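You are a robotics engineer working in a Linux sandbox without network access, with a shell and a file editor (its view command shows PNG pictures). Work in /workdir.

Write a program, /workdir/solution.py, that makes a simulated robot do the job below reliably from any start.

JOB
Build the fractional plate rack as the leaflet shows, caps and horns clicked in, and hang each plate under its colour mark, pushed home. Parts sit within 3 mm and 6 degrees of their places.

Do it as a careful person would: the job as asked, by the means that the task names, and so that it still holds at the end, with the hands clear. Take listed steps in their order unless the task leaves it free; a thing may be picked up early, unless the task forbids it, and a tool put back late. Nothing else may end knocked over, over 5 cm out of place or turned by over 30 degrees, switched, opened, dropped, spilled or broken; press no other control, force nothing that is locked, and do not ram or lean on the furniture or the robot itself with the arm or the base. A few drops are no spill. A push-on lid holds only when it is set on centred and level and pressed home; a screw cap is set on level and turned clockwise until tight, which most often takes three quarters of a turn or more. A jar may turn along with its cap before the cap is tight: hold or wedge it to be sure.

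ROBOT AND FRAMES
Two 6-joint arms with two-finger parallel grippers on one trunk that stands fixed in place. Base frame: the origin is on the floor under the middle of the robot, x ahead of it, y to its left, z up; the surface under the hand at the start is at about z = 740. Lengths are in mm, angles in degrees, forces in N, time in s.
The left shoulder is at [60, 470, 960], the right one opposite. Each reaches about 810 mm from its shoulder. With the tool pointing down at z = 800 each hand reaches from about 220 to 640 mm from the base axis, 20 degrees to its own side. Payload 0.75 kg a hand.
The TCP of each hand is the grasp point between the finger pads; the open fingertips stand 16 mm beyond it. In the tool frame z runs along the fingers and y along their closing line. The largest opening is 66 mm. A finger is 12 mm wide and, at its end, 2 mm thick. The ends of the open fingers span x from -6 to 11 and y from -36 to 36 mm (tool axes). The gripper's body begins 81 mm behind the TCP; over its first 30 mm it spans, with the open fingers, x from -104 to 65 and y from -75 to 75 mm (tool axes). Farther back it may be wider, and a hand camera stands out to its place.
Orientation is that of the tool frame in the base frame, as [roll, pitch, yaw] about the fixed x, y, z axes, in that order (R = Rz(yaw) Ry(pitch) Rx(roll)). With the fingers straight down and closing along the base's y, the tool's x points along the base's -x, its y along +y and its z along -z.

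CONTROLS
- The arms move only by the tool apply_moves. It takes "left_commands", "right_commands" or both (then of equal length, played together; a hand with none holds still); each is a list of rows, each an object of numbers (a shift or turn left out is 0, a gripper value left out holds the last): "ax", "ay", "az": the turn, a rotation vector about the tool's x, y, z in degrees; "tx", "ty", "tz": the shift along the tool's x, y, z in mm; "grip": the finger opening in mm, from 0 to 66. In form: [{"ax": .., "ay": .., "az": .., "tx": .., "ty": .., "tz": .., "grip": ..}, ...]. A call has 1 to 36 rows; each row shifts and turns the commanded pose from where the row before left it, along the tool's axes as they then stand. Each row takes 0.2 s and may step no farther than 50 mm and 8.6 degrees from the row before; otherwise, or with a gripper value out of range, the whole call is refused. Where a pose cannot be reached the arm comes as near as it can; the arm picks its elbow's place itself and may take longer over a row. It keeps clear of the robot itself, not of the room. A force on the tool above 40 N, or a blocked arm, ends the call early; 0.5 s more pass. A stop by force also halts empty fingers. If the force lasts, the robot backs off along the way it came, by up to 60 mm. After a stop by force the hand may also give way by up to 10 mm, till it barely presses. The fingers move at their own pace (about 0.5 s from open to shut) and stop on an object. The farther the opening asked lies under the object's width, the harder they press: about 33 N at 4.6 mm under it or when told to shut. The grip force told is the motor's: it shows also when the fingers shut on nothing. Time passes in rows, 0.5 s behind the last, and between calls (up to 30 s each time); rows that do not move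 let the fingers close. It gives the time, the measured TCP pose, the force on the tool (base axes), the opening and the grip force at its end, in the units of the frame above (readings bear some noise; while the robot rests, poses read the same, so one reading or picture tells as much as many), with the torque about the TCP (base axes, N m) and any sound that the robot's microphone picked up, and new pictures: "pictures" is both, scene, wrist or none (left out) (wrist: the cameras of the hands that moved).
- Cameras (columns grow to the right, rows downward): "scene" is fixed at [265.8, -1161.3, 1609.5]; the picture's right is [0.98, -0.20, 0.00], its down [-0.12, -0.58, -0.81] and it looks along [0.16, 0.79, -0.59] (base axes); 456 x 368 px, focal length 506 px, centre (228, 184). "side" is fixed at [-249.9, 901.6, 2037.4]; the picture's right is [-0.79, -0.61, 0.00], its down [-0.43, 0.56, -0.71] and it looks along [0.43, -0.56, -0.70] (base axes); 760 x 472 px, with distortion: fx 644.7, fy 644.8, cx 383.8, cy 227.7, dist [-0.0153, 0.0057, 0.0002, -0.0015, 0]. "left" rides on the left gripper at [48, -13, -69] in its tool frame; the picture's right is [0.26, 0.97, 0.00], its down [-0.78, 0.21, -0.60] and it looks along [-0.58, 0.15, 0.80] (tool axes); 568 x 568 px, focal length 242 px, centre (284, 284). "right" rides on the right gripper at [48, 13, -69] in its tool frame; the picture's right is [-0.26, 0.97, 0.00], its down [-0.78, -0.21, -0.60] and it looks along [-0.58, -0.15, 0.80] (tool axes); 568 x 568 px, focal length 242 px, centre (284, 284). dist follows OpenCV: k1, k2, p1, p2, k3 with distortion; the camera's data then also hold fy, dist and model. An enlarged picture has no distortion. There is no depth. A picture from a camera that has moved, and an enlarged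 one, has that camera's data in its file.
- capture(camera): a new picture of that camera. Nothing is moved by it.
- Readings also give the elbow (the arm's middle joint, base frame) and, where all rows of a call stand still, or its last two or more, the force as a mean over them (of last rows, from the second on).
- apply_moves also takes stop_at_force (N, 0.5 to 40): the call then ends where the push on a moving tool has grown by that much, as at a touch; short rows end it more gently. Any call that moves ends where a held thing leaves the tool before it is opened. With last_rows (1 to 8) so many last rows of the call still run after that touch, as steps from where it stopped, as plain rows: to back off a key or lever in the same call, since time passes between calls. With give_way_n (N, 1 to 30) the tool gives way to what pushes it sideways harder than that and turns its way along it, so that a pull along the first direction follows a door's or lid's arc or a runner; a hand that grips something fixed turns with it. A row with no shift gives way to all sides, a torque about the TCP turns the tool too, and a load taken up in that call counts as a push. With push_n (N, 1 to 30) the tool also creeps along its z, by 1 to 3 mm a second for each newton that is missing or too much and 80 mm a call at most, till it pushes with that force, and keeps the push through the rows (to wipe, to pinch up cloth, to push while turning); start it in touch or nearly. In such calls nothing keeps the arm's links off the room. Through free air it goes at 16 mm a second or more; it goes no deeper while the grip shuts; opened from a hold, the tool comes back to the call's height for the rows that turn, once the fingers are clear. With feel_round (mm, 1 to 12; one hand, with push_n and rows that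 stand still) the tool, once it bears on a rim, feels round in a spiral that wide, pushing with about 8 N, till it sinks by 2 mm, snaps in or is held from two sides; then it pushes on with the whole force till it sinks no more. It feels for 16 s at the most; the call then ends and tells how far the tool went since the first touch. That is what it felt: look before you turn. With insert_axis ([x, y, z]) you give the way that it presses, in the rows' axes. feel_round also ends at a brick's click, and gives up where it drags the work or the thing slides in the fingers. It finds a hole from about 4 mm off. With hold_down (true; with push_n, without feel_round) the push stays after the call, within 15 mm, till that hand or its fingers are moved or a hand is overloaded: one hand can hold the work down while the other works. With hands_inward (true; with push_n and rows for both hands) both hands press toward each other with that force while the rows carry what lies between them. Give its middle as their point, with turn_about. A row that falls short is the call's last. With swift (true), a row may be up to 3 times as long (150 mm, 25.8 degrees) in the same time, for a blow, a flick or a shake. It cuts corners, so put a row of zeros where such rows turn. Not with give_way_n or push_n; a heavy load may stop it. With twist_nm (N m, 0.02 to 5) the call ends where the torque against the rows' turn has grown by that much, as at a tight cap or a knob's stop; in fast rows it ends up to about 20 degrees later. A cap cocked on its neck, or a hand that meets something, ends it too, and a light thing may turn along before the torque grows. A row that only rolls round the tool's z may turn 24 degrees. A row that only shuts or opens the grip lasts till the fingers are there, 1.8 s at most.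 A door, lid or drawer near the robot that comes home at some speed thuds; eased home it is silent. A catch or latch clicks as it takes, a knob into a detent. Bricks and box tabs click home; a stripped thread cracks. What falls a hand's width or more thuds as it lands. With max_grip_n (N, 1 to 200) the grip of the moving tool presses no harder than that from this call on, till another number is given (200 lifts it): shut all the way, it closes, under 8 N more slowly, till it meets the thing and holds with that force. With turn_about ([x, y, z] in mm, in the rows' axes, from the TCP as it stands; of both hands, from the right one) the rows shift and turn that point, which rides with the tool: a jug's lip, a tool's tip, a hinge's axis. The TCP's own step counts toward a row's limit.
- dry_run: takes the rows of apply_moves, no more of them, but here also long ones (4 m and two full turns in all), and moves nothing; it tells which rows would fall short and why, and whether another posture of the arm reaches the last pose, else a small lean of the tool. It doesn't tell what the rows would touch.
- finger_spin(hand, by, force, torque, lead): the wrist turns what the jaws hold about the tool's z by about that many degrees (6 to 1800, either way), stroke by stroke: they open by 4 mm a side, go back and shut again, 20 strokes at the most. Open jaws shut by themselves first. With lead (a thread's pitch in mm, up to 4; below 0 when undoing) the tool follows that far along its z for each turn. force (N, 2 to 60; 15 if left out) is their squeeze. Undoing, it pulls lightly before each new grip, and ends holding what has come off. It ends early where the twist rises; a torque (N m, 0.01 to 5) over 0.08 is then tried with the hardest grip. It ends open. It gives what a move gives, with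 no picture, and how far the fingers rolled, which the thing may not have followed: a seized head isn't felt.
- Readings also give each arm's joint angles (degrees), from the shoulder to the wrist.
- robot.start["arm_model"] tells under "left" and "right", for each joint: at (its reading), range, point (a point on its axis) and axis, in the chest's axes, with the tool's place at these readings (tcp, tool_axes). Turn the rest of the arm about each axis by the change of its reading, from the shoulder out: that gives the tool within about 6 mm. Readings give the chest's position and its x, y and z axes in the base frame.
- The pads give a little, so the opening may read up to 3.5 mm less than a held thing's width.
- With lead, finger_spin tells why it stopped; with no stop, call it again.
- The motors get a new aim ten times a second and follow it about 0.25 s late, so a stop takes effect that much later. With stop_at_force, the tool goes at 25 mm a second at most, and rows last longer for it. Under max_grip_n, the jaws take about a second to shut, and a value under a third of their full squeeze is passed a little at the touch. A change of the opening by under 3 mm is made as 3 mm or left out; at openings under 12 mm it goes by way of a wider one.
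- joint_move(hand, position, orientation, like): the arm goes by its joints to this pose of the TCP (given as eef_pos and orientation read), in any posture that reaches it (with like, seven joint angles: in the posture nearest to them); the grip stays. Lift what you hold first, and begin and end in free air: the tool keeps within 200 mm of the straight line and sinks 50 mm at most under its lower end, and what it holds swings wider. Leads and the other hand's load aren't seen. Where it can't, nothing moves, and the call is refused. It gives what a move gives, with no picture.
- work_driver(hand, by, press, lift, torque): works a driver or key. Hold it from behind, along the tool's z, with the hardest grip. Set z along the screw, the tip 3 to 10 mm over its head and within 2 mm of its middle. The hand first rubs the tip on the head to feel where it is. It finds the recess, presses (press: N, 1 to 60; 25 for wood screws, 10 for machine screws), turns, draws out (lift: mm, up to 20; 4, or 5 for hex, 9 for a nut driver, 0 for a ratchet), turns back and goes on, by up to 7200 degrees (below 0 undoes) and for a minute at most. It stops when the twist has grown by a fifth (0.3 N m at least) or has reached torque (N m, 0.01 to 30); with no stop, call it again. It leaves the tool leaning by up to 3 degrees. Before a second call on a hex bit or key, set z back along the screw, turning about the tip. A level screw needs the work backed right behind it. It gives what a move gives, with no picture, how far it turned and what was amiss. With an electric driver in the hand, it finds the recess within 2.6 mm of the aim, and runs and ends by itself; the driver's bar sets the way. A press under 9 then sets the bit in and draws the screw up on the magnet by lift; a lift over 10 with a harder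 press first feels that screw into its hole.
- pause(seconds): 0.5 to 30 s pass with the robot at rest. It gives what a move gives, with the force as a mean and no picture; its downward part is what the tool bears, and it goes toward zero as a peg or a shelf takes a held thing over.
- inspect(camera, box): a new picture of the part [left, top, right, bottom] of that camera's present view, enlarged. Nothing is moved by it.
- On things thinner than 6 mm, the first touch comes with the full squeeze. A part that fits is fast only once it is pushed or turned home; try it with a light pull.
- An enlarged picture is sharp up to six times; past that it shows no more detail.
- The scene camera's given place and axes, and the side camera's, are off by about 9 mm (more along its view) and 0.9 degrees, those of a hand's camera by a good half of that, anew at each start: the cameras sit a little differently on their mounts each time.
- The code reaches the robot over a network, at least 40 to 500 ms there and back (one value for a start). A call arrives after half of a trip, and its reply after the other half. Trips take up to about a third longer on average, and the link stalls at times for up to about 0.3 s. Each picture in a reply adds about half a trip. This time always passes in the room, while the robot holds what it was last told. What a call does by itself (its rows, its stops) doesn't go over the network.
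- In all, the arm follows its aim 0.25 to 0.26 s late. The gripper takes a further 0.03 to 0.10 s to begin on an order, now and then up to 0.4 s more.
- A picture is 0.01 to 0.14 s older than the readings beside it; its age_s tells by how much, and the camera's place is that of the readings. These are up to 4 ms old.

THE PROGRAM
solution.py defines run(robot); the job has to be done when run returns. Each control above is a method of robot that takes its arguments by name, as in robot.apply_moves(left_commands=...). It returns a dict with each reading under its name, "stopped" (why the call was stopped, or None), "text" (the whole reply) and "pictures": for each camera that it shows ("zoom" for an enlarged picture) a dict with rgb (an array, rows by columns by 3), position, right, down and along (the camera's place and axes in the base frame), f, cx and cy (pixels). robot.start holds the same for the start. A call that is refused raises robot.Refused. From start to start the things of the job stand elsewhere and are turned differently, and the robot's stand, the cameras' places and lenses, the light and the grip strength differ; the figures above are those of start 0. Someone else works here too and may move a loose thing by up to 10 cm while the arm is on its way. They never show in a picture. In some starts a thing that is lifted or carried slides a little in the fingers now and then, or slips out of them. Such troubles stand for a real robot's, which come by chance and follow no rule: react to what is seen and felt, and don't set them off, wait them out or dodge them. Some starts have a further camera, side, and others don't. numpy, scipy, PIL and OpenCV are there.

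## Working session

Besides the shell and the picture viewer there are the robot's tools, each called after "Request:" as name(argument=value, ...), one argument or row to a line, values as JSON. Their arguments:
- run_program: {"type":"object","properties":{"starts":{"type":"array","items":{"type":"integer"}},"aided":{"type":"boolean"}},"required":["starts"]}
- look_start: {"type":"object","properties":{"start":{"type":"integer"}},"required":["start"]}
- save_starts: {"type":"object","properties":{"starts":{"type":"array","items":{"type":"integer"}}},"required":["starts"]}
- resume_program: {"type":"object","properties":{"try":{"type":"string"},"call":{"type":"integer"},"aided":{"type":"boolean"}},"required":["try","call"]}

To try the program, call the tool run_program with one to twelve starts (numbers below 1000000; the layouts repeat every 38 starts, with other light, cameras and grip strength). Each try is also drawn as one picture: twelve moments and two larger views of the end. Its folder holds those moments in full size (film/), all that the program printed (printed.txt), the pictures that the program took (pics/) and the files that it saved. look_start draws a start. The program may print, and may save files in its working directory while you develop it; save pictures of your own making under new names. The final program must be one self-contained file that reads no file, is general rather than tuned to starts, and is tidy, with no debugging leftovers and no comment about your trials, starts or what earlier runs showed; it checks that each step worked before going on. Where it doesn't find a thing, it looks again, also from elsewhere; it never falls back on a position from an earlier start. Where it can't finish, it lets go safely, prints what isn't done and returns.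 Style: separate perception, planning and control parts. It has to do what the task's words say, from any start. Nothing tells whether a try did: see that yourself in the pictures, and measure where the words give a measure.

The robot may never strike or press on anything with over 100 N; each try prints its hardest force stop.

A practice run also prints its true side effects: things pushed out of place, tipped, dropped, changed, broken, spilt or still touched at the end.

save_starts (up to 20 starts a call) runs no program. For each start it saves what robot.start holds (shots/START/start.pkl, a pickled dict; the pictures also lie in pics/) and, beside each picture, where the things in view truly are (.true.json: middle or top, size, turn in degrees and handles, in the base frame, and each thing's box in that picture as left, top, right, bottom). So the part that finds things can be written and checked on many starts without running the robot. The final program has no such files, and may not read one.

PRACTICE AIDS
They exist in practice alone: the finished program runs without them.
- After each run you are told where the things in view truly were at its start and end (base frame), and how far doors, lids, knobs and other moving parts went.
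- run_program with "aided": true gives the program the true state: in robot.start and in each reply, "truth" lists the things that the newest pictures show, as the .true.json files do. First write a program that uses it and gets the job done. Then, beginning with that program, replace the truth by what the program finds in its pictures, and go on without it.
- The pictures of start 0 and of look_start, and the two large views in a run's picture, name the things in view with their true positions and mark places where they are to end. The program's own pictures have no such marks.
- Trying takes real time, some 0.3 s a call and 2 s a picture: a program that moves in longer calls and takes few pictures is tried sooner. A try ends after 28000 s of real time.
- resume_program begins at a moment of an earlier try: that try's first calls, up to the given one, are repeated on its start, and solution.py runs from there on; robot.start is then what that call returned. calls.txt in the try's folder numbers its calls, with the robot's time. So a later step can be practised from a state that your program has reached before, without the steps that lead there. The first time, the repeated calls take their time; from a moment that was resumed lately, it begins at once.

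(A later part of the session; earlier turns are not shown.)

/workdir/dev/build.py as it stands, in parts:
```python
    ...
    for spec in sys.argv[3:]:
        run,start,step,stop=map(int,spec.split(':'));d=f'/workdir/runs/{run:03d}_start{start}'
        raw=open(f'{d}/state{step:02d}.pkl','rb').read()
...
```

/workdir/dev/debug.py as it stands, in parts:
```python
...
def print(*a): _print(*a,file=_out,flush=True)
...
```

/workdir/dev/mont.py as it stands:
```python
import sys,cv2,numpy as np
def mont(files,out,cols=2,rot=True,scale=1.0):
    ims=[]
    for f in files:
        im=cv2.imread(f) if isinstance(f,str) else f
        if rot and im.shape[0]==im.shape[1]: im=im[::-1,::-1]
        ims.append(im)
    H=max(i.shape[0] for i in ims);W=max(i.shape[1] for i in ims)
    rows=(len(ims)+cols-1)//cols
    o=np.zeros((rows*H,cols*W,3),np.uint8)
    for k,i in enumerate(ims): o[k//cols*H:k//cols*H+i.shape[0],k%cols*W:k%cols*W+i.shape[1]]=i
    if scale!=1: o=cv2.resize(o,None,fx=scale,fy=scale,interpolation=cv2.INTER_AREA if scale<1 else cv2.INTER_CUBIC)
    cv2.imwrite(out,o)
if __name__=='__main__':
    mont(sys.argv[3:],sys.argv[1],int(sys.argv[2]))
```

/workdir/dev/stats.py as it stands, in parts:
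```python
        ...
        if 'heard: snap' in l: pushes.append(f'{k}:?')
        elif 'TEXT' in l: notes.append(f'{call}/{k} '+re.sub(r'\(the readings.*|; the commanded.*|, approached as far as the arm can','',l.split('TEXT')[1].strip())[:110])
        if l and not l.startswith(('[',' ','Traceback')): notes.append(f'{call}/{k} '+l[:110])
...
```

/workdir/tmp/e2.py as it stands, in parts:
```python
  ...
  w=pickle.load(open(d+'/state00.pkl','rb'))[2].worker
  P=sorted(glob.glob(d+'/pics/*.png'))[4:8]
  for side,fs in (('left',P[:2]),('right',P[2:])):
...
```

```bash
cd /workdir; ls runs/046_start251/pics | grep png | tr '\n' ' ' | sed 's/.png//g'; echo; awk '$4!="apply_moves" {printf "%s%s ", $1,substr($4,1,1)}' runs/046_start251/calls.txt
```

```text
000_left 000_right 000_scene 000_side 002_left 003_zoom 005_right 006_zoom 007_scene 008_right 009_left 010_side 011_scene 012_right 013_left 014_side 015_scene 016_right 017_left 018_side 019_scene 020_right 021_left 022_side 023_zoom 024_zoom 025_scene 026_right 027_left 028_side 029_zoom 030_zoom 033_right 035_right 043_right 044_zoom 051_right 052_zoom 056_right 057_zoom 062_right 063_zoom 066_right 069_right 077_right 078_zoom 085_right 086_zoom 088_left 089_right 094_right 095_zoom 098_right 099_zoom 109_left 111_left 118_left 119_zoom 124_left 125_zoom 134_left 135_zoom 138_right 140_right 147_right 148_zoom 152_right 153_zoom 161_right 162_zoom 165_right 167_right 176_right 177_zoom 181_left 196_left 197_right 198_right 202_right 205_right 214_left 215_right 216_scene 217_right 218_left 219_side 220_zoom 221_zoom 223_right 225_right 231_right 233_left 235_left 245_left 246_zoom 253_right 266_left 267_right 268_left 270_zoom 272_right 274_right 282_right 283_zoom 286_left 303_left 304_right 305_right 306_zoom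 308_right 311_right 317_right 318_zoom 320_right 321_zoom 335_left 344_left 345_zoom 347_right 349_right 357_right 358_zoom 370_right 379_right 380_zoom 382_right 384_right 390_right 391_zoom 402_right 410_right 411_zoom 413_right 422_right 423_zoom 425_left 427_left 433_left 434_zoom 446_left 453_left 454_zoom 455_left 456_right 457_zoom 458_zoom 459_scene 460_right 461_left 462_side 463_zoom 464_zoom 466_left 468_left 474_left 475_zoom 485_left 494_left 495_zoom 497_left 500_left 506_left 507_zoom 519_left 527_left 528_zoom 530_left 532_left 538_left 539_zoom 550_left 558_left 559_zoom 561_left 565_left 574_left 576_right 578_right 586_right 587_zoom 599_left 607_left 608_zoom 610_left 612_left 618_left 619_zoom 630_right 639_right 640_zoom 642_left 644_left 651_left 652_zoom 665_right 673_right 674_zoom 676_left 678_left 688_left 689_zoom 700_right 708_right 709_zoom 711_left 713_left 721_left 722_zoom 733_right 742_right 743_zoom 745_right 752_right 753_zoom 755_left 757_left 764_left 766_right 768_right 776_right 777_zoom 788_right 796_right 797_zoom 800_left 802_left 808_left 810_right 812_right 820_right 821_zoom 832_right 841_right 842_zoom 844_right 845_zoom 847_left 848_zoom 850_right 851_zoom 853_left 862_left 863_zoom 864_left 865_zoom 867_left 868_zoom 
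2c 3i 5c 6i 7c 8c 9c 10c 11c 12c 13c 14c 15c 16c 17c 18c 19c 20c 21c 22c 23i 24i 25c 26c 27c 28c 29i 30i 32c 34c 40c 41i 47c 48i 51c 52i 56c 57i 59c 62c 68c 69i 74c 75i 77c 78c 82c 83i 85c 86i 94c 96c 102c 103i 107c 108i 116c 117i 119c 121c 127c 128i 132c 133i 140c 141i 143c 145c 153c 154i 157c 171c 172c 173c 176c 179c 187c 188c 189c 190c 191c 192c 193i 194i 196c 198c 203c 205c 207c 216c 217i 223c 236c 237c 238c 239i 241c 243c 250c 251i 254c 270c 271c 272c 273i 275c 277c 283c 284i 286c 287i 300c 308c 309i 311c 313c 320c 321i 333c 341c 342i 344c 346c 352c 353i 363c 371c 372i 374c 382c 383i 385c 387c 393c 394i 405c 412c 413i 414c 415c 416i 417i 418c 419c 420c 421c 422i 423i 425c 427c 433c 434i 444c 452c 453i 455c 458c 464c 465i 476c 484c 485i 487c 489c 495c 496i 506c 514c 515i 517c 521c 529c 531c 533c 541c 542i 553c 561c 562i 564c 566c 572c 573i 583c 592c 593i 595c 597c 604c 605i 617c 625c 626i 628c 630c 640c 641i 651c 659c 660i 662c 664c 672c 673i 683c 692c 693i 695c 702c 703i 705c 707c 713c 715c 717c 725c 726i 737c 745c 746i 748c 750c 756c 758c 760c 768c 769i 780c 788c 789i 791c 792i 794c 795i 797c 798i 800c 809c 810i 811c 812i 814c 815i 
```

```bash
cd /workdir; cat > dev/pm.py <<'E'
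"""pm.py RUN START FROM TO [cols] : montage of a run's pictures by call number -> tmp/m.png"""
import sys,glob,cv2,numpy as np
from mont import mont
def table(run,start):
    d=f'/workdir/runs/{run:03d}_start{start}'
    calls=[l.split() for l in open(d+'/calls.txt')];calls=[(int(c[0]),float(c[1])) for c in calls if c[3]!='apply_moves']
    pics=sorted([f for f in glob.glob(d+'/pics/*.png') if not f.split('/')[-1].startswith('000')],key=lambda f:int(f.split('/')[-1].split('_')[0]))
    return [(c,t,f) for (c,t),f in zip(calls,pics)]
if __name__=='__main__':
    run,start,a,b=map(int,sys.argv[1:5]);ims=[]
    for c,t,f in table(run,start):
        if a<=c<=b:
            im=cv2.imread(f)
            if im.shape[0]==im.shape[1]: im=im[::-1,::-1]
            s=int(sys.argv[6]) if len(sys.argv)>6 else 330
            k=s/max(im.shape[:2]);im=cv2.resize(im,None,fx=k,fy=k,interpolation=cv2.INTER_AREA);o=np.zeros((s,s,3),np.uint8);o[:im.shape[0],:im.shape[1]]=im
            o=(255*(o/255.)**.8).astype(np.uint8)
            cv2.putText(o,f'{c} {t:.0f}s {f.split("_")[-1][:-4]}',(3,14),0,.45,(0,255,255),1,cv2.LINE_AA);ims.append(o)
    mont(ims,'/workdir/tmp/m.png',int(sys.argv[5]) if len(sys.argv)>5 else 4,rot=False);print(len(ims))
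E
./py dev/pm.py 46 251 383 423
```

```text
18
```

View /workdir/tmp/m.png

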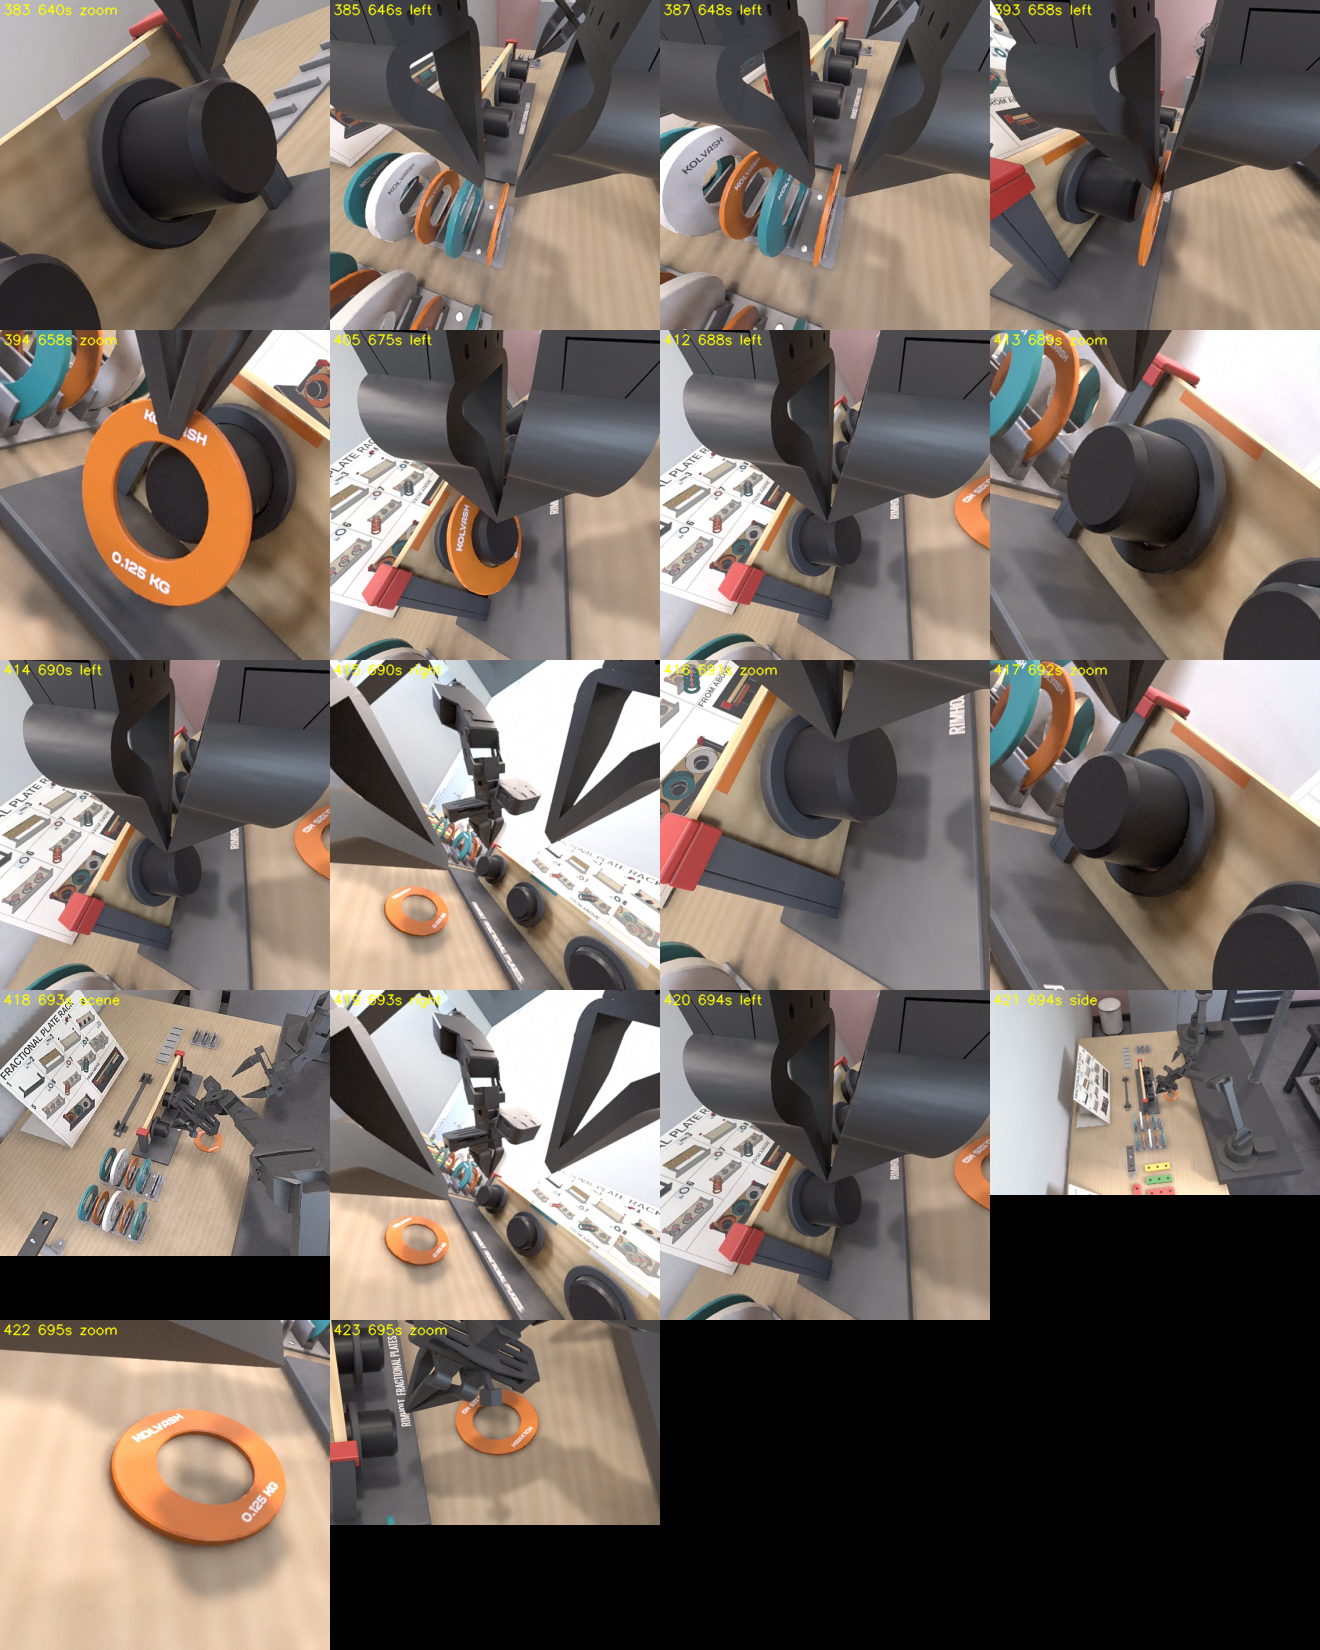

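```bash
cd /workdir; cat > tmp/probe.py <<'E'
import numpy as np, cv2
def run(robot):
    s=robot.start
    print('\n'.join(l for l in s['text'].split('\n') if not l.startswith(('chest','truth')))[:1500])
    for t in s.get('truth',[]) or []:
        if 'orange' in t['name']: print(t['name'],t['centre'],t.get('tilt'))
    for c in ('left','right'):
        r=robot.capture(camera=c)
        cv2.imwrite(f'probe_{c}.png',r['pictures'][c]['rgb'][:,:,::-1])
    for t in r.get('truth',[]) or []:
        if 'orange' in t['name']: print(t['name'],t['centre'],t.get('tilt'))
E
cp tmp/probe.py solution.py
```

```text
(no output)
```

Request:
resume_program(
  try="046_start251",
  call=407,
  aided=true,
)

```text
start 251: the program ran to its end; ended at 680 s after 2 calls; force stops 1, the hardest at 210 N; side effects: pr bumper0 is still touched; picture: runs/047_start251/film.png
truly, at the start (base frame, mm): plywood back panel middle [595.0, -70.0, 796.0], turned -90.0 degrees; rubber bumper middle [415.0, -462.0, 779.0], turned -90.0 degrees; orange eighth-kilo plate middle [415.0, 193.0, 788.0], turned -90.0 degrees; orange eighth-kilo plate middle [487.0, 193.0, 788.0], turned -90.0 degrees; orange eighth-kilo plate middle [451.0, 313.0, 788.0], turned -90.0 degrees; orange eighth-kilo plate middle [523.0, 313.0, 788.0], turned -90.0 degrees; rubber bumper middle [451.0, -462.0, 779.0], turned -90.0 degrees; teal quarter-kilo plate middle [451.0, 192.0, 792.0], turned -90.0 degrees; teal quarter-kilo plate middle [559.0, 192.0, 792.0], turned -90.0 degrees; teal quarter-kilo plate middle [415.0, 312.0, 792.0], turned -90.0 degrees; teal quarter-kilo plate middle [559.0, 312.0, 792.0], turned -90.0 degrees; rubber bumper middle [487.0, -462.0, 779.0],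 turned -90.0 degrees; white half-kilo plate middle [523.0, 192.0, 796.0], turned -90.0 degrees; white half-kilo plate middle [487.0, 312.0, 796.0], turned -90.0 degrees; channel cap middle [660.0, -113.0, 747.0], turned -152.0 degrees; channel cap middle [354.0, -119.0, 747.0], turned 29.0 degrees
truly, at the end (base frame, mm): plywood back panel middle [489.0, -69.0, 802.0], turned -90.0 degrees; rubber bumper middle [464.0, 43.0, 807.0], turned 93.0 degrees; orange eighth-kilo plate middle [317.0, -8.0, 742.0], turned -138.0 degrees; orange eighth-kilo plate middle [487.0, 193.0, 788.0], turned -90.0 degrees; orange eighth-kilo plate middle [451.0, 313.0, 788.0], turned -90.0 degrees; orange eighth-kilo plate middle [523.0, 313.0, 788.0], turned -90.0 degrees; rubber bumper middle [454.0, -69.0, 808.0], turned 85.0 degrees; teal quarter-kilo plate middle [451.0, 192.0, 792.0], turned -90.0 degrees; teal quarter-kilo plate middle [559.0, 192.0, 792.0], turned -90.0 degrees; teal quarter-kilo plate middle [415.0, 312.0, 792.0], turned -90.0 degrees; teal quarter-kilo plate middle [559.0, 312.0, 792.0], turned -90.0 degrees; rubber bumper middle [458.0, -181.0, 808.0], turned 85.0 degrees; white half-kilo plate middle [523.0, 192.0, 796.0], turned -90.0 degrees; white half-kilo plate middle [487.0, 312.0, 796.0], turned -90.0 degrees; channel cap middle [489.0, 97.0, 850.0], turned 90.0 degrees; channel cap middle [489.0, -237.0, 850.0], turned 90.0 degrees
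time_s: 679.7
left_eef_pos: [444.4, 13.5, 852.3]
left_orientation: [137.6, -0.5, 85.9]
left_wrist_force: [5.8, -11.7, -3.4]
left_torque: [0.05, 0.11, -0.02]
left_grip_width: 0.0
left_grasp_force: 0.0
left_joint angles: [60.9, 42.9, 0.0, 74.9, -49.5, 48.3, -3.8]
left_elbow: [180.9, 254.1, 1139.2]
right_eef_pos: [327.7, -451.0, 1027.1]
right_orientation: [179.1, 9.9, 179.7]
right_wrist_force: [-0.3, -0.2, 0.1]
right_torque: [-0.02, 0.04, -0.02]
right_grip_width: 66.1
right_grasp_force: 0.1
right_joint angles: [3.9, -23.3, 0.0, 120.1, 0.2, 73.3, 4.0]
right_elbow: [-4.0, -473.9, 1259.0]
left joints allow a turn about the tool's z of: [170.0, -180.0]
stops so far: 1, the hardest at 210 N
stopped in row 6 (left hand): the force on the tool passed its limit at 210 N (the readings are from after the stop); the commanded pose is now the measured one
orange eighth-kilo plate [317.0, -7.0, 749.0] 172
orange eighth-kilo plate [487.0, 193.0, 788.0] 90
orange eighth-kilo plate [451.0, 313.0, 788.0] 90
orange eighth-kilo plate [523.0, 313.0, 788.0] 90
orange eighth-kilo plate [317.0, -8.0, 743.0] 179
orange eighth-kilo plate [487.0, 193.0, 788.0] 90
orange eighth-kilo plate [451.0, 313.0, 788.0] 90
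orange eighth-kilo plate [523.0, 313.0, 788.0] 90
```

```bash
cd /workdir; grep "passed its limit" runs/*/log.txt | sed -E 's/runs.//; s/.log.txt//; s/TEXT//; s/the force on the tool passed its limit//; s/\(the readings.*//' | cut -c1-140; echo; for d in runs/0[3-4]*; do [ -f $d/log.txt ] && echo -n "$(basename $d):$(grep -c 'touch plan' $d/log.txt) "; done; echo; awk '$2>780 && $2<930 {printf "%s:%s:%s ", $1,$2,substr($4,1,3)}' runs/046_start250/calls.txt
```

```text
020_start10:[243 397s]     stopped in row 6 (left hand):  at 40 N 
020_start10:core.Trouble: the left arm stopped in row 6 (left hand):  at 40 N 
022_start10:[238 394s]     stopped in row 6 (left hand):  at 40 N 
022_start10:core.Trouble: the left arm stopped in row 6 (left hand):  at 40 N 
023_start2:[269 500s]     stopped in row 7 (right hand):  at 40 N 
023_start2:core.Trouble: the right arm stopped in row 7 (right hand):  at 40 N 
025_start2:[156 300s]     stopped in row 3 (left hand):  at 41 N 
025_start2:core.Trouble: the left arm stopped in row 3 (left hand):  at 41 N 
027_start101:[373 582s]     stopped in row 6 (right hand):  at 48 N 
027_start101:[688 1107s]     stopped in row 4 (right hand):  at 49 N 
027_start101:[699 1116s]     stopped in row 5 (right hand):  at 50 N 
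031_start10:[512 870s]     stopped in row 3 (left hand):  at 45 N 
031_start10:[520 876s]     stopped in row 4 (left hand):  at 43 N 
031_start10:[528 882s]     stopped in row 4 (left hand):  at 40 N 
031_start10:[536 888s]     stopped in row 4 (left hand):  at 40 N 
031_start10:[544 894s]     stopped in row 4 (left hand):  at 41 N 
031_start10:[552 900s]     stopped in row 4 (left hand):  at 43 N 
031_start10:[560 906s]     stopped in row 4 (left hand):  at 46 N 
031_start2:[446 853s]     stopped in row 3 (left hand):  at 40 N 
031_start2:[456 864s]     stopped in row 4 (left hand):  at 46 N 
031_start2:[466 874s]     stopped in row 4 (left hand):  at 40 N 
031_start2:[483 895s]     stopped in row 3 (left hand):  at 40 N 
031_start2:[493 905s]     stopped in row 2 (left hand):  at 45 N 
031_start2:[503 916s]     stopped in row 3 (left hand):  at 47 N 
031_start2:[513 926s]     stopped in row 3 (left hand):  at 48 N 
031_start2:[524 937s]     stopped in row 3 (left hand):  at 49 N 
035_start2:[44 68s]     stopped in row 5 (right hand):  at 40 N 
035_start2:[48 72s]     stopped in row 4 (right hand):  at 40 N 
035_start2:[52 77s]     stopped in row 4 (right hand):  at 40 N 
035_start2:[56 82s]     stopped in row 4 (right hand):  at 40 N 
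035_start3:[107 190s]     stopped in row 3 (right hand):  at 58 N 
041_start110:[78 128s]     stopped in row 4 (left hand):  at 40 N 
041_start110:[82 135s]     stopped in row 4 (left hand):  at 40 N 
041_start110:[86 141s]     stopped in row 3 (left hand):  at 40 N 
041_start110:[90 148s]     stopped in row 3 (left hand):  at 40 N 
041_start110:[94 155s]     stopped in row 3 (left hand):  at 40 N 
041_start110:[98 161s]     stopped in row 3 (left hand):  at 51 N 
041_start110:[102 167s]     stopped in row 3 (left hand):  at 51 N 
041_start110:[104 170s]     stopped in row 3 (left hand):  at 46 N 
041_start110:[106 172s]     stopped in row 3 (left hand):  at 48 N 

030_start101:0 031_start10:11 031_start101:16 031_start102:17 031_start103:19 031_start18:16 031_start2:9 031_start20:24 031_start34:1 031_start6:0 031_start9:0 032_start10:7 032_start101:16 032_start14:12 032_start2:17 032_start23:17 032_start34:16 032_start6:16 032_start9:0 034_start14:0 034_start4:0 034_start6:0 034_start9:0 035_start0:2 035_start10:14 035_start2:4 035_start3:2 037_start2:22 038_start6:11 039_start2:15 040_start6:13 041_start106:0 041_start109:3 041_start110:0 041_start112:3 043_start115:0 043_start119:0 043_start121:0 043_start125:0 043_start127:0 043_start131:0 043_start133:0 043_start139:0 044_start115:17 044_start119:17 044_start121:18 044_start125:18 044_start127:18 044_start133:18 045_start106:0 045_start121:0 045_start125:0 
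438:781.4:app 439:783.1:app 440:784.3:app 441:785.5:app 442:787.3:app 443:791.6:app 444:794.3:app 445:794.6:cap 446:796.4:app 447:798.6:app 448:800.3:app 449:801.9:app 450:802.9:app 451:804.5:app 452:807.7:app 453:808.0:cap 454:808.7:ins 455:813.6:app 456:813.9:cap 457:816.0:app 458:816.4:cap 459:818.3:app 460:819.9:app 461:821.1:app 462:823.5:app 463:826.7:app 464:830.8:app 465:831.1:cap 466:831.7:ins 467:833.7:app 468:835.1:app 469:836.5:app 470:837.9:app 471:839.2:app 472:840.4:app 473:842.2:app 474:846.3:app 475:848.5:app 476:848.8:cap 477:850.6:app 478:852.3:app 479:855.0:app 480:856.7:app 481:858.3:app 482:859.3:app 483:861.6:app 484:865.6:app 485:865.9:cap 486:866.7:ins 487:868.3:cap 488:868.9:cap 489:869.9:ins 490:870.6:ins 491:872.4:cap 492:872.9:cap 493:873.6:cap 494:874.3:cap 495:875.3:ins 496:875.9:ins 497:879.7:ins 498:880.6:ins 499:883.2:ins 500:884.1:ins 501:886.3:ins 502:887.2:ins 503:889.2:ins 504:889.7:ins 505:896.7:app 506:900.9:app 507:901.2:ins 508:902.1:ins 509:903.7:cap 510:904.2:cap 511:904.8:cap 512:905.8:cap 513:906.8:ins 514:907.4:ins 515:911.4:ins 516:912.1:ins 517:916.5:ins 518:917.0:ins 519:920.3:ins 520:920.9:ins 521:924.7:ins 522:925.4:ins 
```

```bash
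cd /workdir; cat parts/20_models.py
```

```text
# ======================================================================================
# Models of the kit and of the gripper
#
# The kit's frame lies on the table under the middle of the panel's seat: x points away from
# the robot, y along the panel, z up.  Every part has its own x along that x when it is built in.
# ======================================================================================

TABLE_Z = 740.0
TABLE_COLOUR = (165, 140, 100)
GREY, BLACK, STEEL = (72, 72, 72), (28, 28, 30), (125, 125, 125)
PLYWOOD, RED, PAPER, GRIPPER_GREY = (185, 165, 110), (170, 45, 45), (205, 205, 200), (50, 52, 56)

BASE_TOP, POST_TOP, POST_Y, POST_HALF = 12.0, 112.5, 167.0, 11.5
PANEL_HALF, PANEL_HEIGHT, PANEL_FACE = 170.0, 100.0, -6.0
PANEL_PACKED = (105.0, 0.0, 6.0)
HOLE_HEIGHT, HOLE_PITCH, HOLE_RADIUS = 56.3, 112.0, 9.5
HORN_RADIUS, HORN_LENGTH, PEG_LENGTH = 23.7, 52.5, 11.6
CAP_HEIGHT, CAP_TOP = 15.0, 4.0
Ring = namedtuple('Ring', 'radius bore thickness chamfer colour')
RINGS = {'bumper': Ring(35.0, 24.6, 8.0, 1.2, (45, 45, 50)), 'orange': Ring(44.0, 25.2, 4.0, 0.6, (190, 90, 35)),
         'teal': Ring(48.0, 25.2, 6.0, 0.6, (52, 108, 104)), 'white': Ring(52.0, 25.2, 10.0, 0.6, (195, 195, 195))}
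ROUND = ('horn', *RINGS)
MARKS = {'orange': HOLE_PITCH, 'teal': 0.0, 'white': -HOLE_PITCH}
SIDES = (-1, 1)


class Board(Hull):
    """The panel's board, with its holes."""

    def depth(self, points):
        holes = [np.hypot(points[..., 1] - y, points[..., 2] - HOLE_HEIGHT) - HOLE_RADIUS for y in MARKS.values()]
        return np.min([super().depth(points), *holes], axis=0)


def panel_solids():
    solids = [Board([*product((PANEL_FACE, -PANEL_FACE), (-PANEL_HALF, PANEL_HALF), (0, PANEL_HEIGHT))], PLYWOOD)]
    for colour, y in MARKS.items():
        solids.append(block([PANEL_FACE - 0.1, y - 30, PANEL_HEIGHT - 7.2], [PANEL_FACE, y + 30, PANEL_HEIGHT],
                            RINGS[colour].colour))
        solids.append(Turned([(PANEL_FACE - 0.01, 0), (PANEL_FACE - 0.01, HOLE_RADIUS), (PANEL_FACE, 0)], [],
                             PLYWOOD, (y, HOLE_HEIGHT)))
    return solids


def cap_solids():
    """The origin is at the middle of the cap's underside, which comes to lie on the post."""
    return [block([-15.1, -10.5, 0], [15.1, 10.5, CAP_TOP], RED, 1.0)] + [
        block([s * 12.5, -10.5, CAP_TOP - CAP_HEIGHT], [s * 15.1, 10.5, 0], RED, 0.6) for s in SIDES]


def horn_solids():
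    """The origin is at the middle of the horn's body; the peg points along x."""
    nose, back, tip = -HORN_LENGTH / 2, HORN_LENGTH / 2, HORN_LENGTH / 2 + PEG_LENGTH
    profile = [(nose, 0), (nose, 21.0), (nose + 4.9, HORN_RADIUS), (back, HORN_RADIUS), (back, 8.9),
               (tip - 2.1, 8.9), (tip, 6.8), (tip, 0)]
    cores = [(nose, nose + 4.9, 0, 21.0), (nose + 4.9, back, 0, HORN_RADIUS), (back, tip - 2.1, 0, 8.9)]
    return [Turned(profile, cores, BLACK)]


def ring_solids(radius, bore, thickness, chamfer, colour):
    face, rim = thickness / 2, thickness / 2 - chamfer
    front = [(-rim, bore), (-face, bore + chamfer), (-face, radius - chamfer), (-rim, radius)]
    return [Turned(front + [(-x, r) for x, r in front[::-1]],
                   [(-face, face, bore + chamfer, radius - chamfer), (-rim, rim, bore, radius)], colour)]


SOLIDS = {'panel': panel_solids(), 'cap': cap_solids(), 'horn': horn_solids(),
          **{kind: ring_solids(*size) for kind, size in RINGS.items()}}
SKINS = {kind: np.vstack([solid.skin(10) for solid in solids]) for kind, solids in SOLIDS.items()}
LIFTS = {'panel': 45.0, 'cap': 45.0, 'horn': 60.0, 'bumper': 80.0, 'orange': 112.0, 'teal': 112.0, 'white': 112.0}
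WEIGHTS = {'panel': 2.5, 'cap': 0.1, 'horn': 1.0, 'bumper': 0.2, 'orange': 1.2, 'teal': 2.4, 'white': 4.9}


class Part(Body):
    """A loose part.

    `firm`: it is held in its place, so cameras can take their bearings from it.
    `built`: it is in its seat on the rack.
    `missed`: the places at which a hand has reached for it in vain.
    """

    def __init__(self, kind, where, firm=False):
        super().__init__(kind, SOLIDS[kind], where)
        self.firm, self.built, self.missed = firm, False, []


def base_solids():
    solids = [block([-85, -190, 0], [35, 190, BASE_TOP], GREY, 1.5)]
    flange = ((11.5, BASE_TOP), (11.5, POST_TOP), (8.3, POST_TOP), (6.5, POST_TOP - 8), (6.5, BASE_TOP))
    for end in SIDES:
        solids.append(block([-11.5, end * 171, BASE_TOP], [11.5, end * 176, POST_TOP], GREY, 0.7))
        solids += [Hull([(s * x, end * y, z) for y in (158, 171) for x, z in flange], GREY, 0.5) for s in SIDES]
    return solids


def packed_kit(frame):
    """The fixtures, and the parts that come packed in them, for a kit whose frame is given."""
    def part(kind, *position):
        return Part(kind, frame @ pose(position), firm=kind != 'panel')

    fixtures = [Body('base', base_solids(), frame)]
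    parts = [part('panel', *PANEL_PACKED)] + [part('horn', 85.6, -240.9 - 80 * k, 26.5) for k in range(3)]
    clips = [block([105 + s * 6.7, y - 10, 0], [105 + s * 10, y + 10, 22], GREY, traced=False)
             for s in SIDES for y in (-110, 110)]
    fixtures.append(Body('holder', clips, frame))
    rails = [block([66, -240.9 - 80 * k + s * 16.7, 0], [105, -240.9 - 80 * k + s * 20.7, 7], STEEL, traced=False)
             for s in SIDES for k in range(3)]
    fixtures.append(Body('cradle', [block([60.1, -432.7, 0], [110.5, -208.3, 1.3], STEEL, 0.5), *rails], frame))
    for y, kinds in ((262.9, ('orange', 'teal', 'orange', 'white', 'teal')),
                     (382.9, ('teal', 'orange', 'white', 'orange', 'teal')), (-392.3, ('bumper',) * 3)):
        solids = [block([-91, y - 36.5, 0], [36 * len(kinds) - 95, y + 36.5, 3.3], STEEL, 0.5)]
        for slot, kind in enumerate(kinds):
            x, radius, thickness = 36 * slot - 75, RINGS[kind].radius, RINGS[kind].thickness
            parts.append(part(kind, x, y, radius + 3.9))
            solids += [block([x + s * (thickness / 2 + 0.7), y - 31.3, 3.3],
                             [x + s * (thickness / 2 + 3.7), y + 31.3, 28.5], STEEL, 0.5) for s in SIDES]
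        fixtures.append(Body('stand', solids, frame))
    return fixtures, parts


def leaflet_solids():
    """The board leans back on its easel; the origin is on the table under the middle of its lower edge."""
    board = [(x + depth, y, z) for x, z in ((0, 7), (150, 263.5)) for depth in (0, 2) for y in (-210, 210)]
    easel = [(x, y, z) for x, z in ((4, 0), (170, 0), (120, 200)) for y in (-195, 195)]
    return [Hull(board, PAPER), Hull(easel, PAPER, traced=False)]


class Scene:
    """What is known to stand on the table.  Beyond the plates' stands other people's things may stand."""

    LEFT_END = 460.0

    def __init__(self, frame):
        self.fixtures, self.parts = packed_kit(frame)
        self.base, self.panel, self.frame = self.fixtures[0], self.parts[0], frame
        self.bystanders = []

    def rack(self):
        return [self.base] + [part for part in self.parts if part.built]

    def bodies(self, *left_out):
        return [body for body in self.fixtures + self.parts + self.bystanders if body not in left_out]

    def obstacles(self, *left_out):
        """The bodies, and the space beyond the stands, but for as much as a part that has rolled there needs."""
        end = max(self.LEFT_END, *(apply(inverse(self.frame), part.position)[1] + 75 for part in self.parts))
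        return self.bodies(*left_out) + [Body('keep out', [block([-250, end, 0], [350, 1200, 180], GREY)], self.frame)]

    def landmarks(self):
        return self.fixtures + [part for part in self.parts if part.firm]

    def has_room(self, part):
        """Whether a part can lie where it does without reaching far into the table or into what stands fast."""
        points = apply(part.pose, SKINS[part.kind])
        depths = [solid.depth(apply(inverse(body.pose), points)).max()
                  for body in self.fixtures + self.bystanders for solid in body.solids]
        return max(TABLE_Z - points[:, 2].min(), *depths) < min(part.solids[0].radius / 3.5, 12)


TIP, TIP_HALF = np.array([3.7, 0.0, 16.0]), 4.75
FINGER = ((-1.07, -0.34, 15.8), (8.43, 0, 16.5), (-1.07, 1.0, 15.8), (8.43, 1.35, 16.5),
          (-21.3, 5.3, -40), (-21.3, 6, -40), (19.0, 6.2, -40), (19.7, 26.5, -40))
CARRIAGE = [(x, y, z) for x, z in ((-23, -55), (-23, -82), (31, -82), (31, -52), (25, -35), (-15, -35))
            for y in (-1, 24)]
HAND_BODY = [Hull([(x, y, z) for x in (-18, 22) for y in (-75, 75) for z in (-81, -104)]
                  + [(x, y, z) for x in (-34, 36) for y in (-22, 22) for z in (-94, -108)], GRIPPER_GREY, traced=False),
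             block([-34, -33, -225], [42, 33, -108], GRIPPER_GREY, traced=False),
             Hull([(x, y, z) for x, z in ((-34, -132), (-80, -135), (-119, -116), (-106, -88), (-34, -108))
                   for y in (-24, 24)], GRIPPER_GREY, traced=False)]


def finger_solids(corners, opening, traced):
    return [Hull([(x, s * (y + opening / 2), z) for x, y, z in corners], GRIPPER_GREY, traced=traced)
            for s in SIDES]


def hand_solids(opening):
    """The gripper in the tool's frame; only the fingers have edges that are looked for."""
    return finger_solids(FINGER, opening, True) + finger_solids(CARRIAGE, opening, False) + HAND_BODY
```

```bash
cd /workdir; ./py dev/pm.py 46 250 445 494 4 300
```

```text
18
```

View /workdir/tmp/m.png

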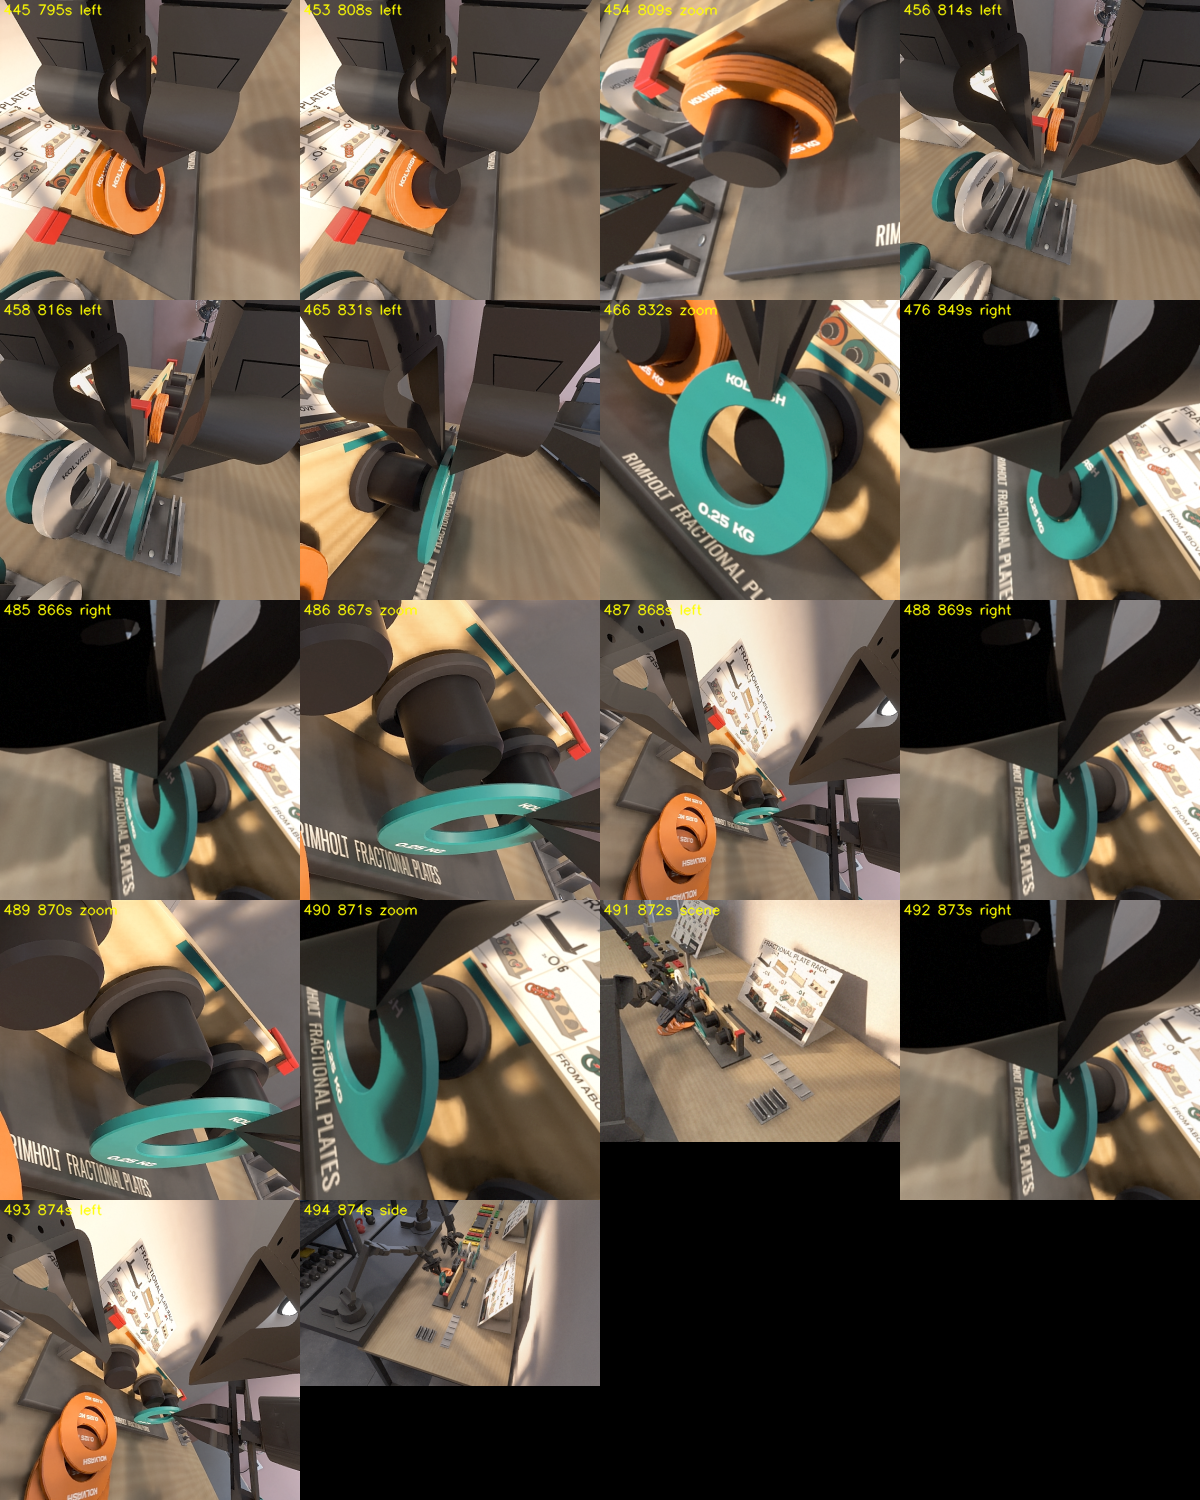

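Request:
resume_program(
  try="046_start251",
  call=406,
  aided=true,
)

```text
start 251: the program ran to its end; ended at 677 s after 2 calls; force stops 0; side effects: none; picture: runs/048_start251/film.png
truly, at the start (base frame, mm): plywood back panel middle [595.0, -70.0, 796.0], turned -90.0 degrees; rubber bumper middle [415.0, -462.0, 779.0], turned -90.0 degrees; orange eighth-kilo plate middle [415.0, 193.0, 788.0], turned -90.0 degrees; orange eighth-kilo plate middle [487.0, 193.0, 788.0], turned -90.0 degrees; orange eighth-kilo plate middle [451.0, 313.0, 788.0], turned -90.0 degrees; orange eighth-kilo plate middle [523.0, 313.0, 788.0], turned -90.0 degrees; rubber bumper middle [451.0, -462.0, 779.0], turned -90.0 degrees; teal quarter-kilo plate middle [451.0, 192.0, 792.0], turned -90.0 degrees; teal quarter-kilo plate middle [559.0, 192.0, 792.0], turned -90.0 degrees; teal quarter-kilo plate middle [415.0, 312.0, 792.0], turned -90.0 degrees; teal quarter-kilo plate middle [559.0, 312.0, 792.0], turned -90.0 degrees; rubber bumper middle [487.0, -462.0, 779.0], turned -90.0 degrees; white half-kilo plate middle [523.0, 192.0, 796.0], turned -90.0 degrees; white half-kilo plate middle [487.0, 312.0, 796.0], turned -90.0 degrees; channel cap middle [660.0, -113.0, 747.0], turned -152.0 degrees; channel cap middle [354.0, -119.0, 747.0], turned 29.0 degrees
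truly, at the end (base frame, mm): plywood back panel middle [490.0, -70.0, 802.0], turned -90.0 degrees; rubber bumper middle [480.0, 42.0, 807.0], turned 91.0 degrees; orange eighth-kilo plate middle [446.0, 42.0, 806.0], turned -90.0 degrees; orange eighth-kilo plate middle [487.0, 193.0, 788.0], turned -90.0 degrees; orange eighth-kilo plate middle [451.0, 313.0, 788.0], turned -90.0 degrees; orange eighth-kilo plate middle [523.0, 313.0, 788.0], turned -90.0 degrees; rubber bumper middle [480.0, -70.0, 807.0], turned 90.0 degrees; teal quarter-kilo plate middle [451.0, 192.0, 792.0], turned -90.0 degrees; teal quarter-kilo plate middle [559.0, 192.0, 792.0], turned -90.0 degrees; teal quarter-kilo plate middle [415.0, 312.0, 792.0], turned -90.0 degrees; teal quarter-kilo plate middle [559.0, 312.0, 792.0], turned -90.0 degrees; rubber bumper middle [480.0, -182.0, 807.0], turned 90.0 degrees; white half-kilo plate middle [523.0, 192.0, 796.0], turned -90.0 degrees; white half-kilo plate middle [487.0, 312.0, 796.0], turned -90.0 degrees; channel cap middle [490.0, 97.0, 850.0], turned 90.0 degrees; channel cap middle [490.0, -237.0, 850.0], turned 90.0 degrees
time_s: 676.9
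left_eef_pos: [419.5, 26.8, 852.4]
left_orientation: [136.8, -0.9, 86.7]
left_wrist_force: [-5.8, 9.0, 1.9]
left_torque: [0.04, 0.08, 0.19]
left_grip_width: 0.0
left_grasp_force: 22.8
left_joint angles: [63.0, 39.2, 0.0, 82.4, -53.2, 48.3, 2.8]
left_elbow: [166.9, 260.1, 1155.2]
right_eef_pos: [328.2, -450.8, 1026.6]
right_orientation: [179.1, 9.8, 179.8]
right_wrist_force: [5.5, 0.8, 1.0]
right_torque: [-0.03, -0.09, -0.04]
right_grip_width: 66.1
right_grasp_force: 0.1
right_joint angles: [4.0, -23.1, 0.0, 120.0, 0.2, 73.3, 4.1]
right_elbow: [-3.0, -473.9, 1259.0]
left joints allow a turn about the tool's z of: [170.0, -170.0]
orange eighth-kilo plate [446.0, 42.0, 806.0] 91
orange eighth-kilo plate [487.0, 193.0, 788.0] 90
orange eighth-kilo plate [451.0, 313.0, 788.0] 90
orange eighth-kilo plate [523.0, 313.0, 788.0] 90
orange eighth-kilo plate [446.0, 42.0, 806.0] 91
orange eighth-kilo plate [487.0, 193.0, 788.0] 90
orange eighth-kilo plate [451.0, 313.0, 788.0] 90
orange eighth-kilo plate [523.0, 313.0, 788.0] 90
```

Request:
resume_program(
  try="046_start250",
  call=479,
  aided=true,
)

```text
start 250: the program ran to its end; ended at 856 s after 2 calls; force stops 0; side effects: pr teal0 is still touched; picture: runs/049_start250/film.png
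truly, at the start (base frame, mm): plywood back panel middle [595.0, -20.0, 796.0], turned -90.0 degrees; rubber bumper middle [415.0, -412.0, 779.0], turned -90.0 degrees; orange eighth-kilo plate middle [415.0, 243.0, 788.0], turned -90.0 degrees; orange eighth-kilo plate middle [487.0, 243.0, 788.0], turned -90.0 degrees; orange eighth-kilo plate middle [451.0, 363.0, 788.0], turned -90.0 degrees; orange eighth-kilo plate middle [523.0, 363.0, 788.0], turned -90.0 degrees; rubber bumper middle [451.0, -412.0, 779.0], turned -90.0 degrees; teal quarter-kilo plate middle [451.0, 242.0, 792.0], turned -90.0 degrees; teal quarter-kilo plate middle [559.0, 242.0, 792.0], turned -90.0 degrees; teal quarter-kilo plate middle [415.0, 362.0, 792.0], turned -90.0 degrees; teal quarter-kilo plate middle [559.0, 362.0, 792.0], turned -90.0 degrees; rubber bumper middle [487.0, -411.0, 779.0], turned -90.0 degrees; white half-kilo plate middle [523.0, 242.0, 796.0], turned -90.0 degrees; white half-kilo plate middle [487.0, 362.0, 796.0], turned -90.0 degrees; channel cap middle [337.0, 3.0, 747.0], turned 16.0 degrees; channel cap middle [567.0, -545.0, 747.0], turned -80.0 degrees
truly, at the end (base frame, mm): plywood back panel middle [490.0, -20.0, 802.0], turned -90.0 degrees; rubber bumper middle [480.0, 92.0, 807.0], turned -89.0 degrees; orange eighth-kilo plate middle [474.0, 92.0, 806.0], turned -90.0 degrees; orange eighth-kilo plate middle [470.0, 92.0, 806.0], turned -90.0 degrees; orange eighth-kilo plate middle [466.0, 92.0, 806.0], turned -90.0 degrees; orange eighth-kilo plate middle [462.0, 92.0, 806.0], turned -90.0 degrees; rubber bumper middle [480.0, -21.0, 807.0], turned -90.0 degrees; teal quarter-kilo plate middle [472.0, -21.0, 806.0], turned -90.0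 degrees; teal quarter-kilo plate middle [559.0, 242.0, 792.0], turned -90.0 degrees; teal quarter-kilo plate middle [415.0, 362.0, 792.0], turned -90.0 degrees; teal quarter-kilo plate middle [559.0, 362.0, 792.0], turned -90.0 degrees; rubber bumper middle [480.0, -132.0, 807.0], turned -90.0 degrees; white half-kilo plate middle [523.0, 242.0, 796.0], turned -90.0 degrees; white half-kilo plate middle [487.0, 362.0, 796.0], turned -90.0 degrees; channel cap middle [490.0, 147.0, 850.0], turned -90.0 degrees; channel cap middle [490.0, -187.0, 850.0], turned 90.0 degrees
time_s: 855.0
left_eef_pos: [328.1, 451.3, 1026.3]
left_orientation: [-179.3, 10.0, -180.0]
left_wrist_force: [4.2, -0.3, 1.1]
left_torque: [-0.03, -0.06, -0.13]
left_grip_width: 13.9
left_grasp_force: 0.0
left_joint angles: [4.0, -23.3, 0.0, 120.1, 0.0, 73.2, 3.9]
left_elbow: [-4.1, 474.0, 1258.9]
right_eef_pos: [448.8, 4.1, 855.2]
right_orientation: [-136.7, -0.5, -85.9]
right_wrist_force: [-7.1, -11.2, 2.2]
right_torque: [0.0, -0.06, -0.09]
right_grip_width: 0.0
right_grasp_force: 21.4
right_joint angles: [61.6, 45.9, 0.0, 68.8, -48.8, 50.7, -5.4]
right_elbow: [181.9, -244.0, 1125.9]
right joints allow a turn about the tool's z of: [180.0, -170.0]
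stops so far: 2
orange eighth-kilo plate [474.0, 92.0, 806.0] 91
orange eighth-kilo plate [470.0, 92.0, 806.0] 91
orange eighth-kilo plate [466.0, 92.0, 806.0] 91
orange eighth-kilo plate [462.0, 92.0, 806.0] 91
orange eighth-kilo plate [474.0, 92.0, 806.0] 91
orange eighth-kilo plate [470.0, 92.0, 806.0] 91
orange eighth-kilo plate [466.0, 92.0, 806.0] 91
orange eighth-kilo plate [462.0, 92.0, 806.0] 91
```

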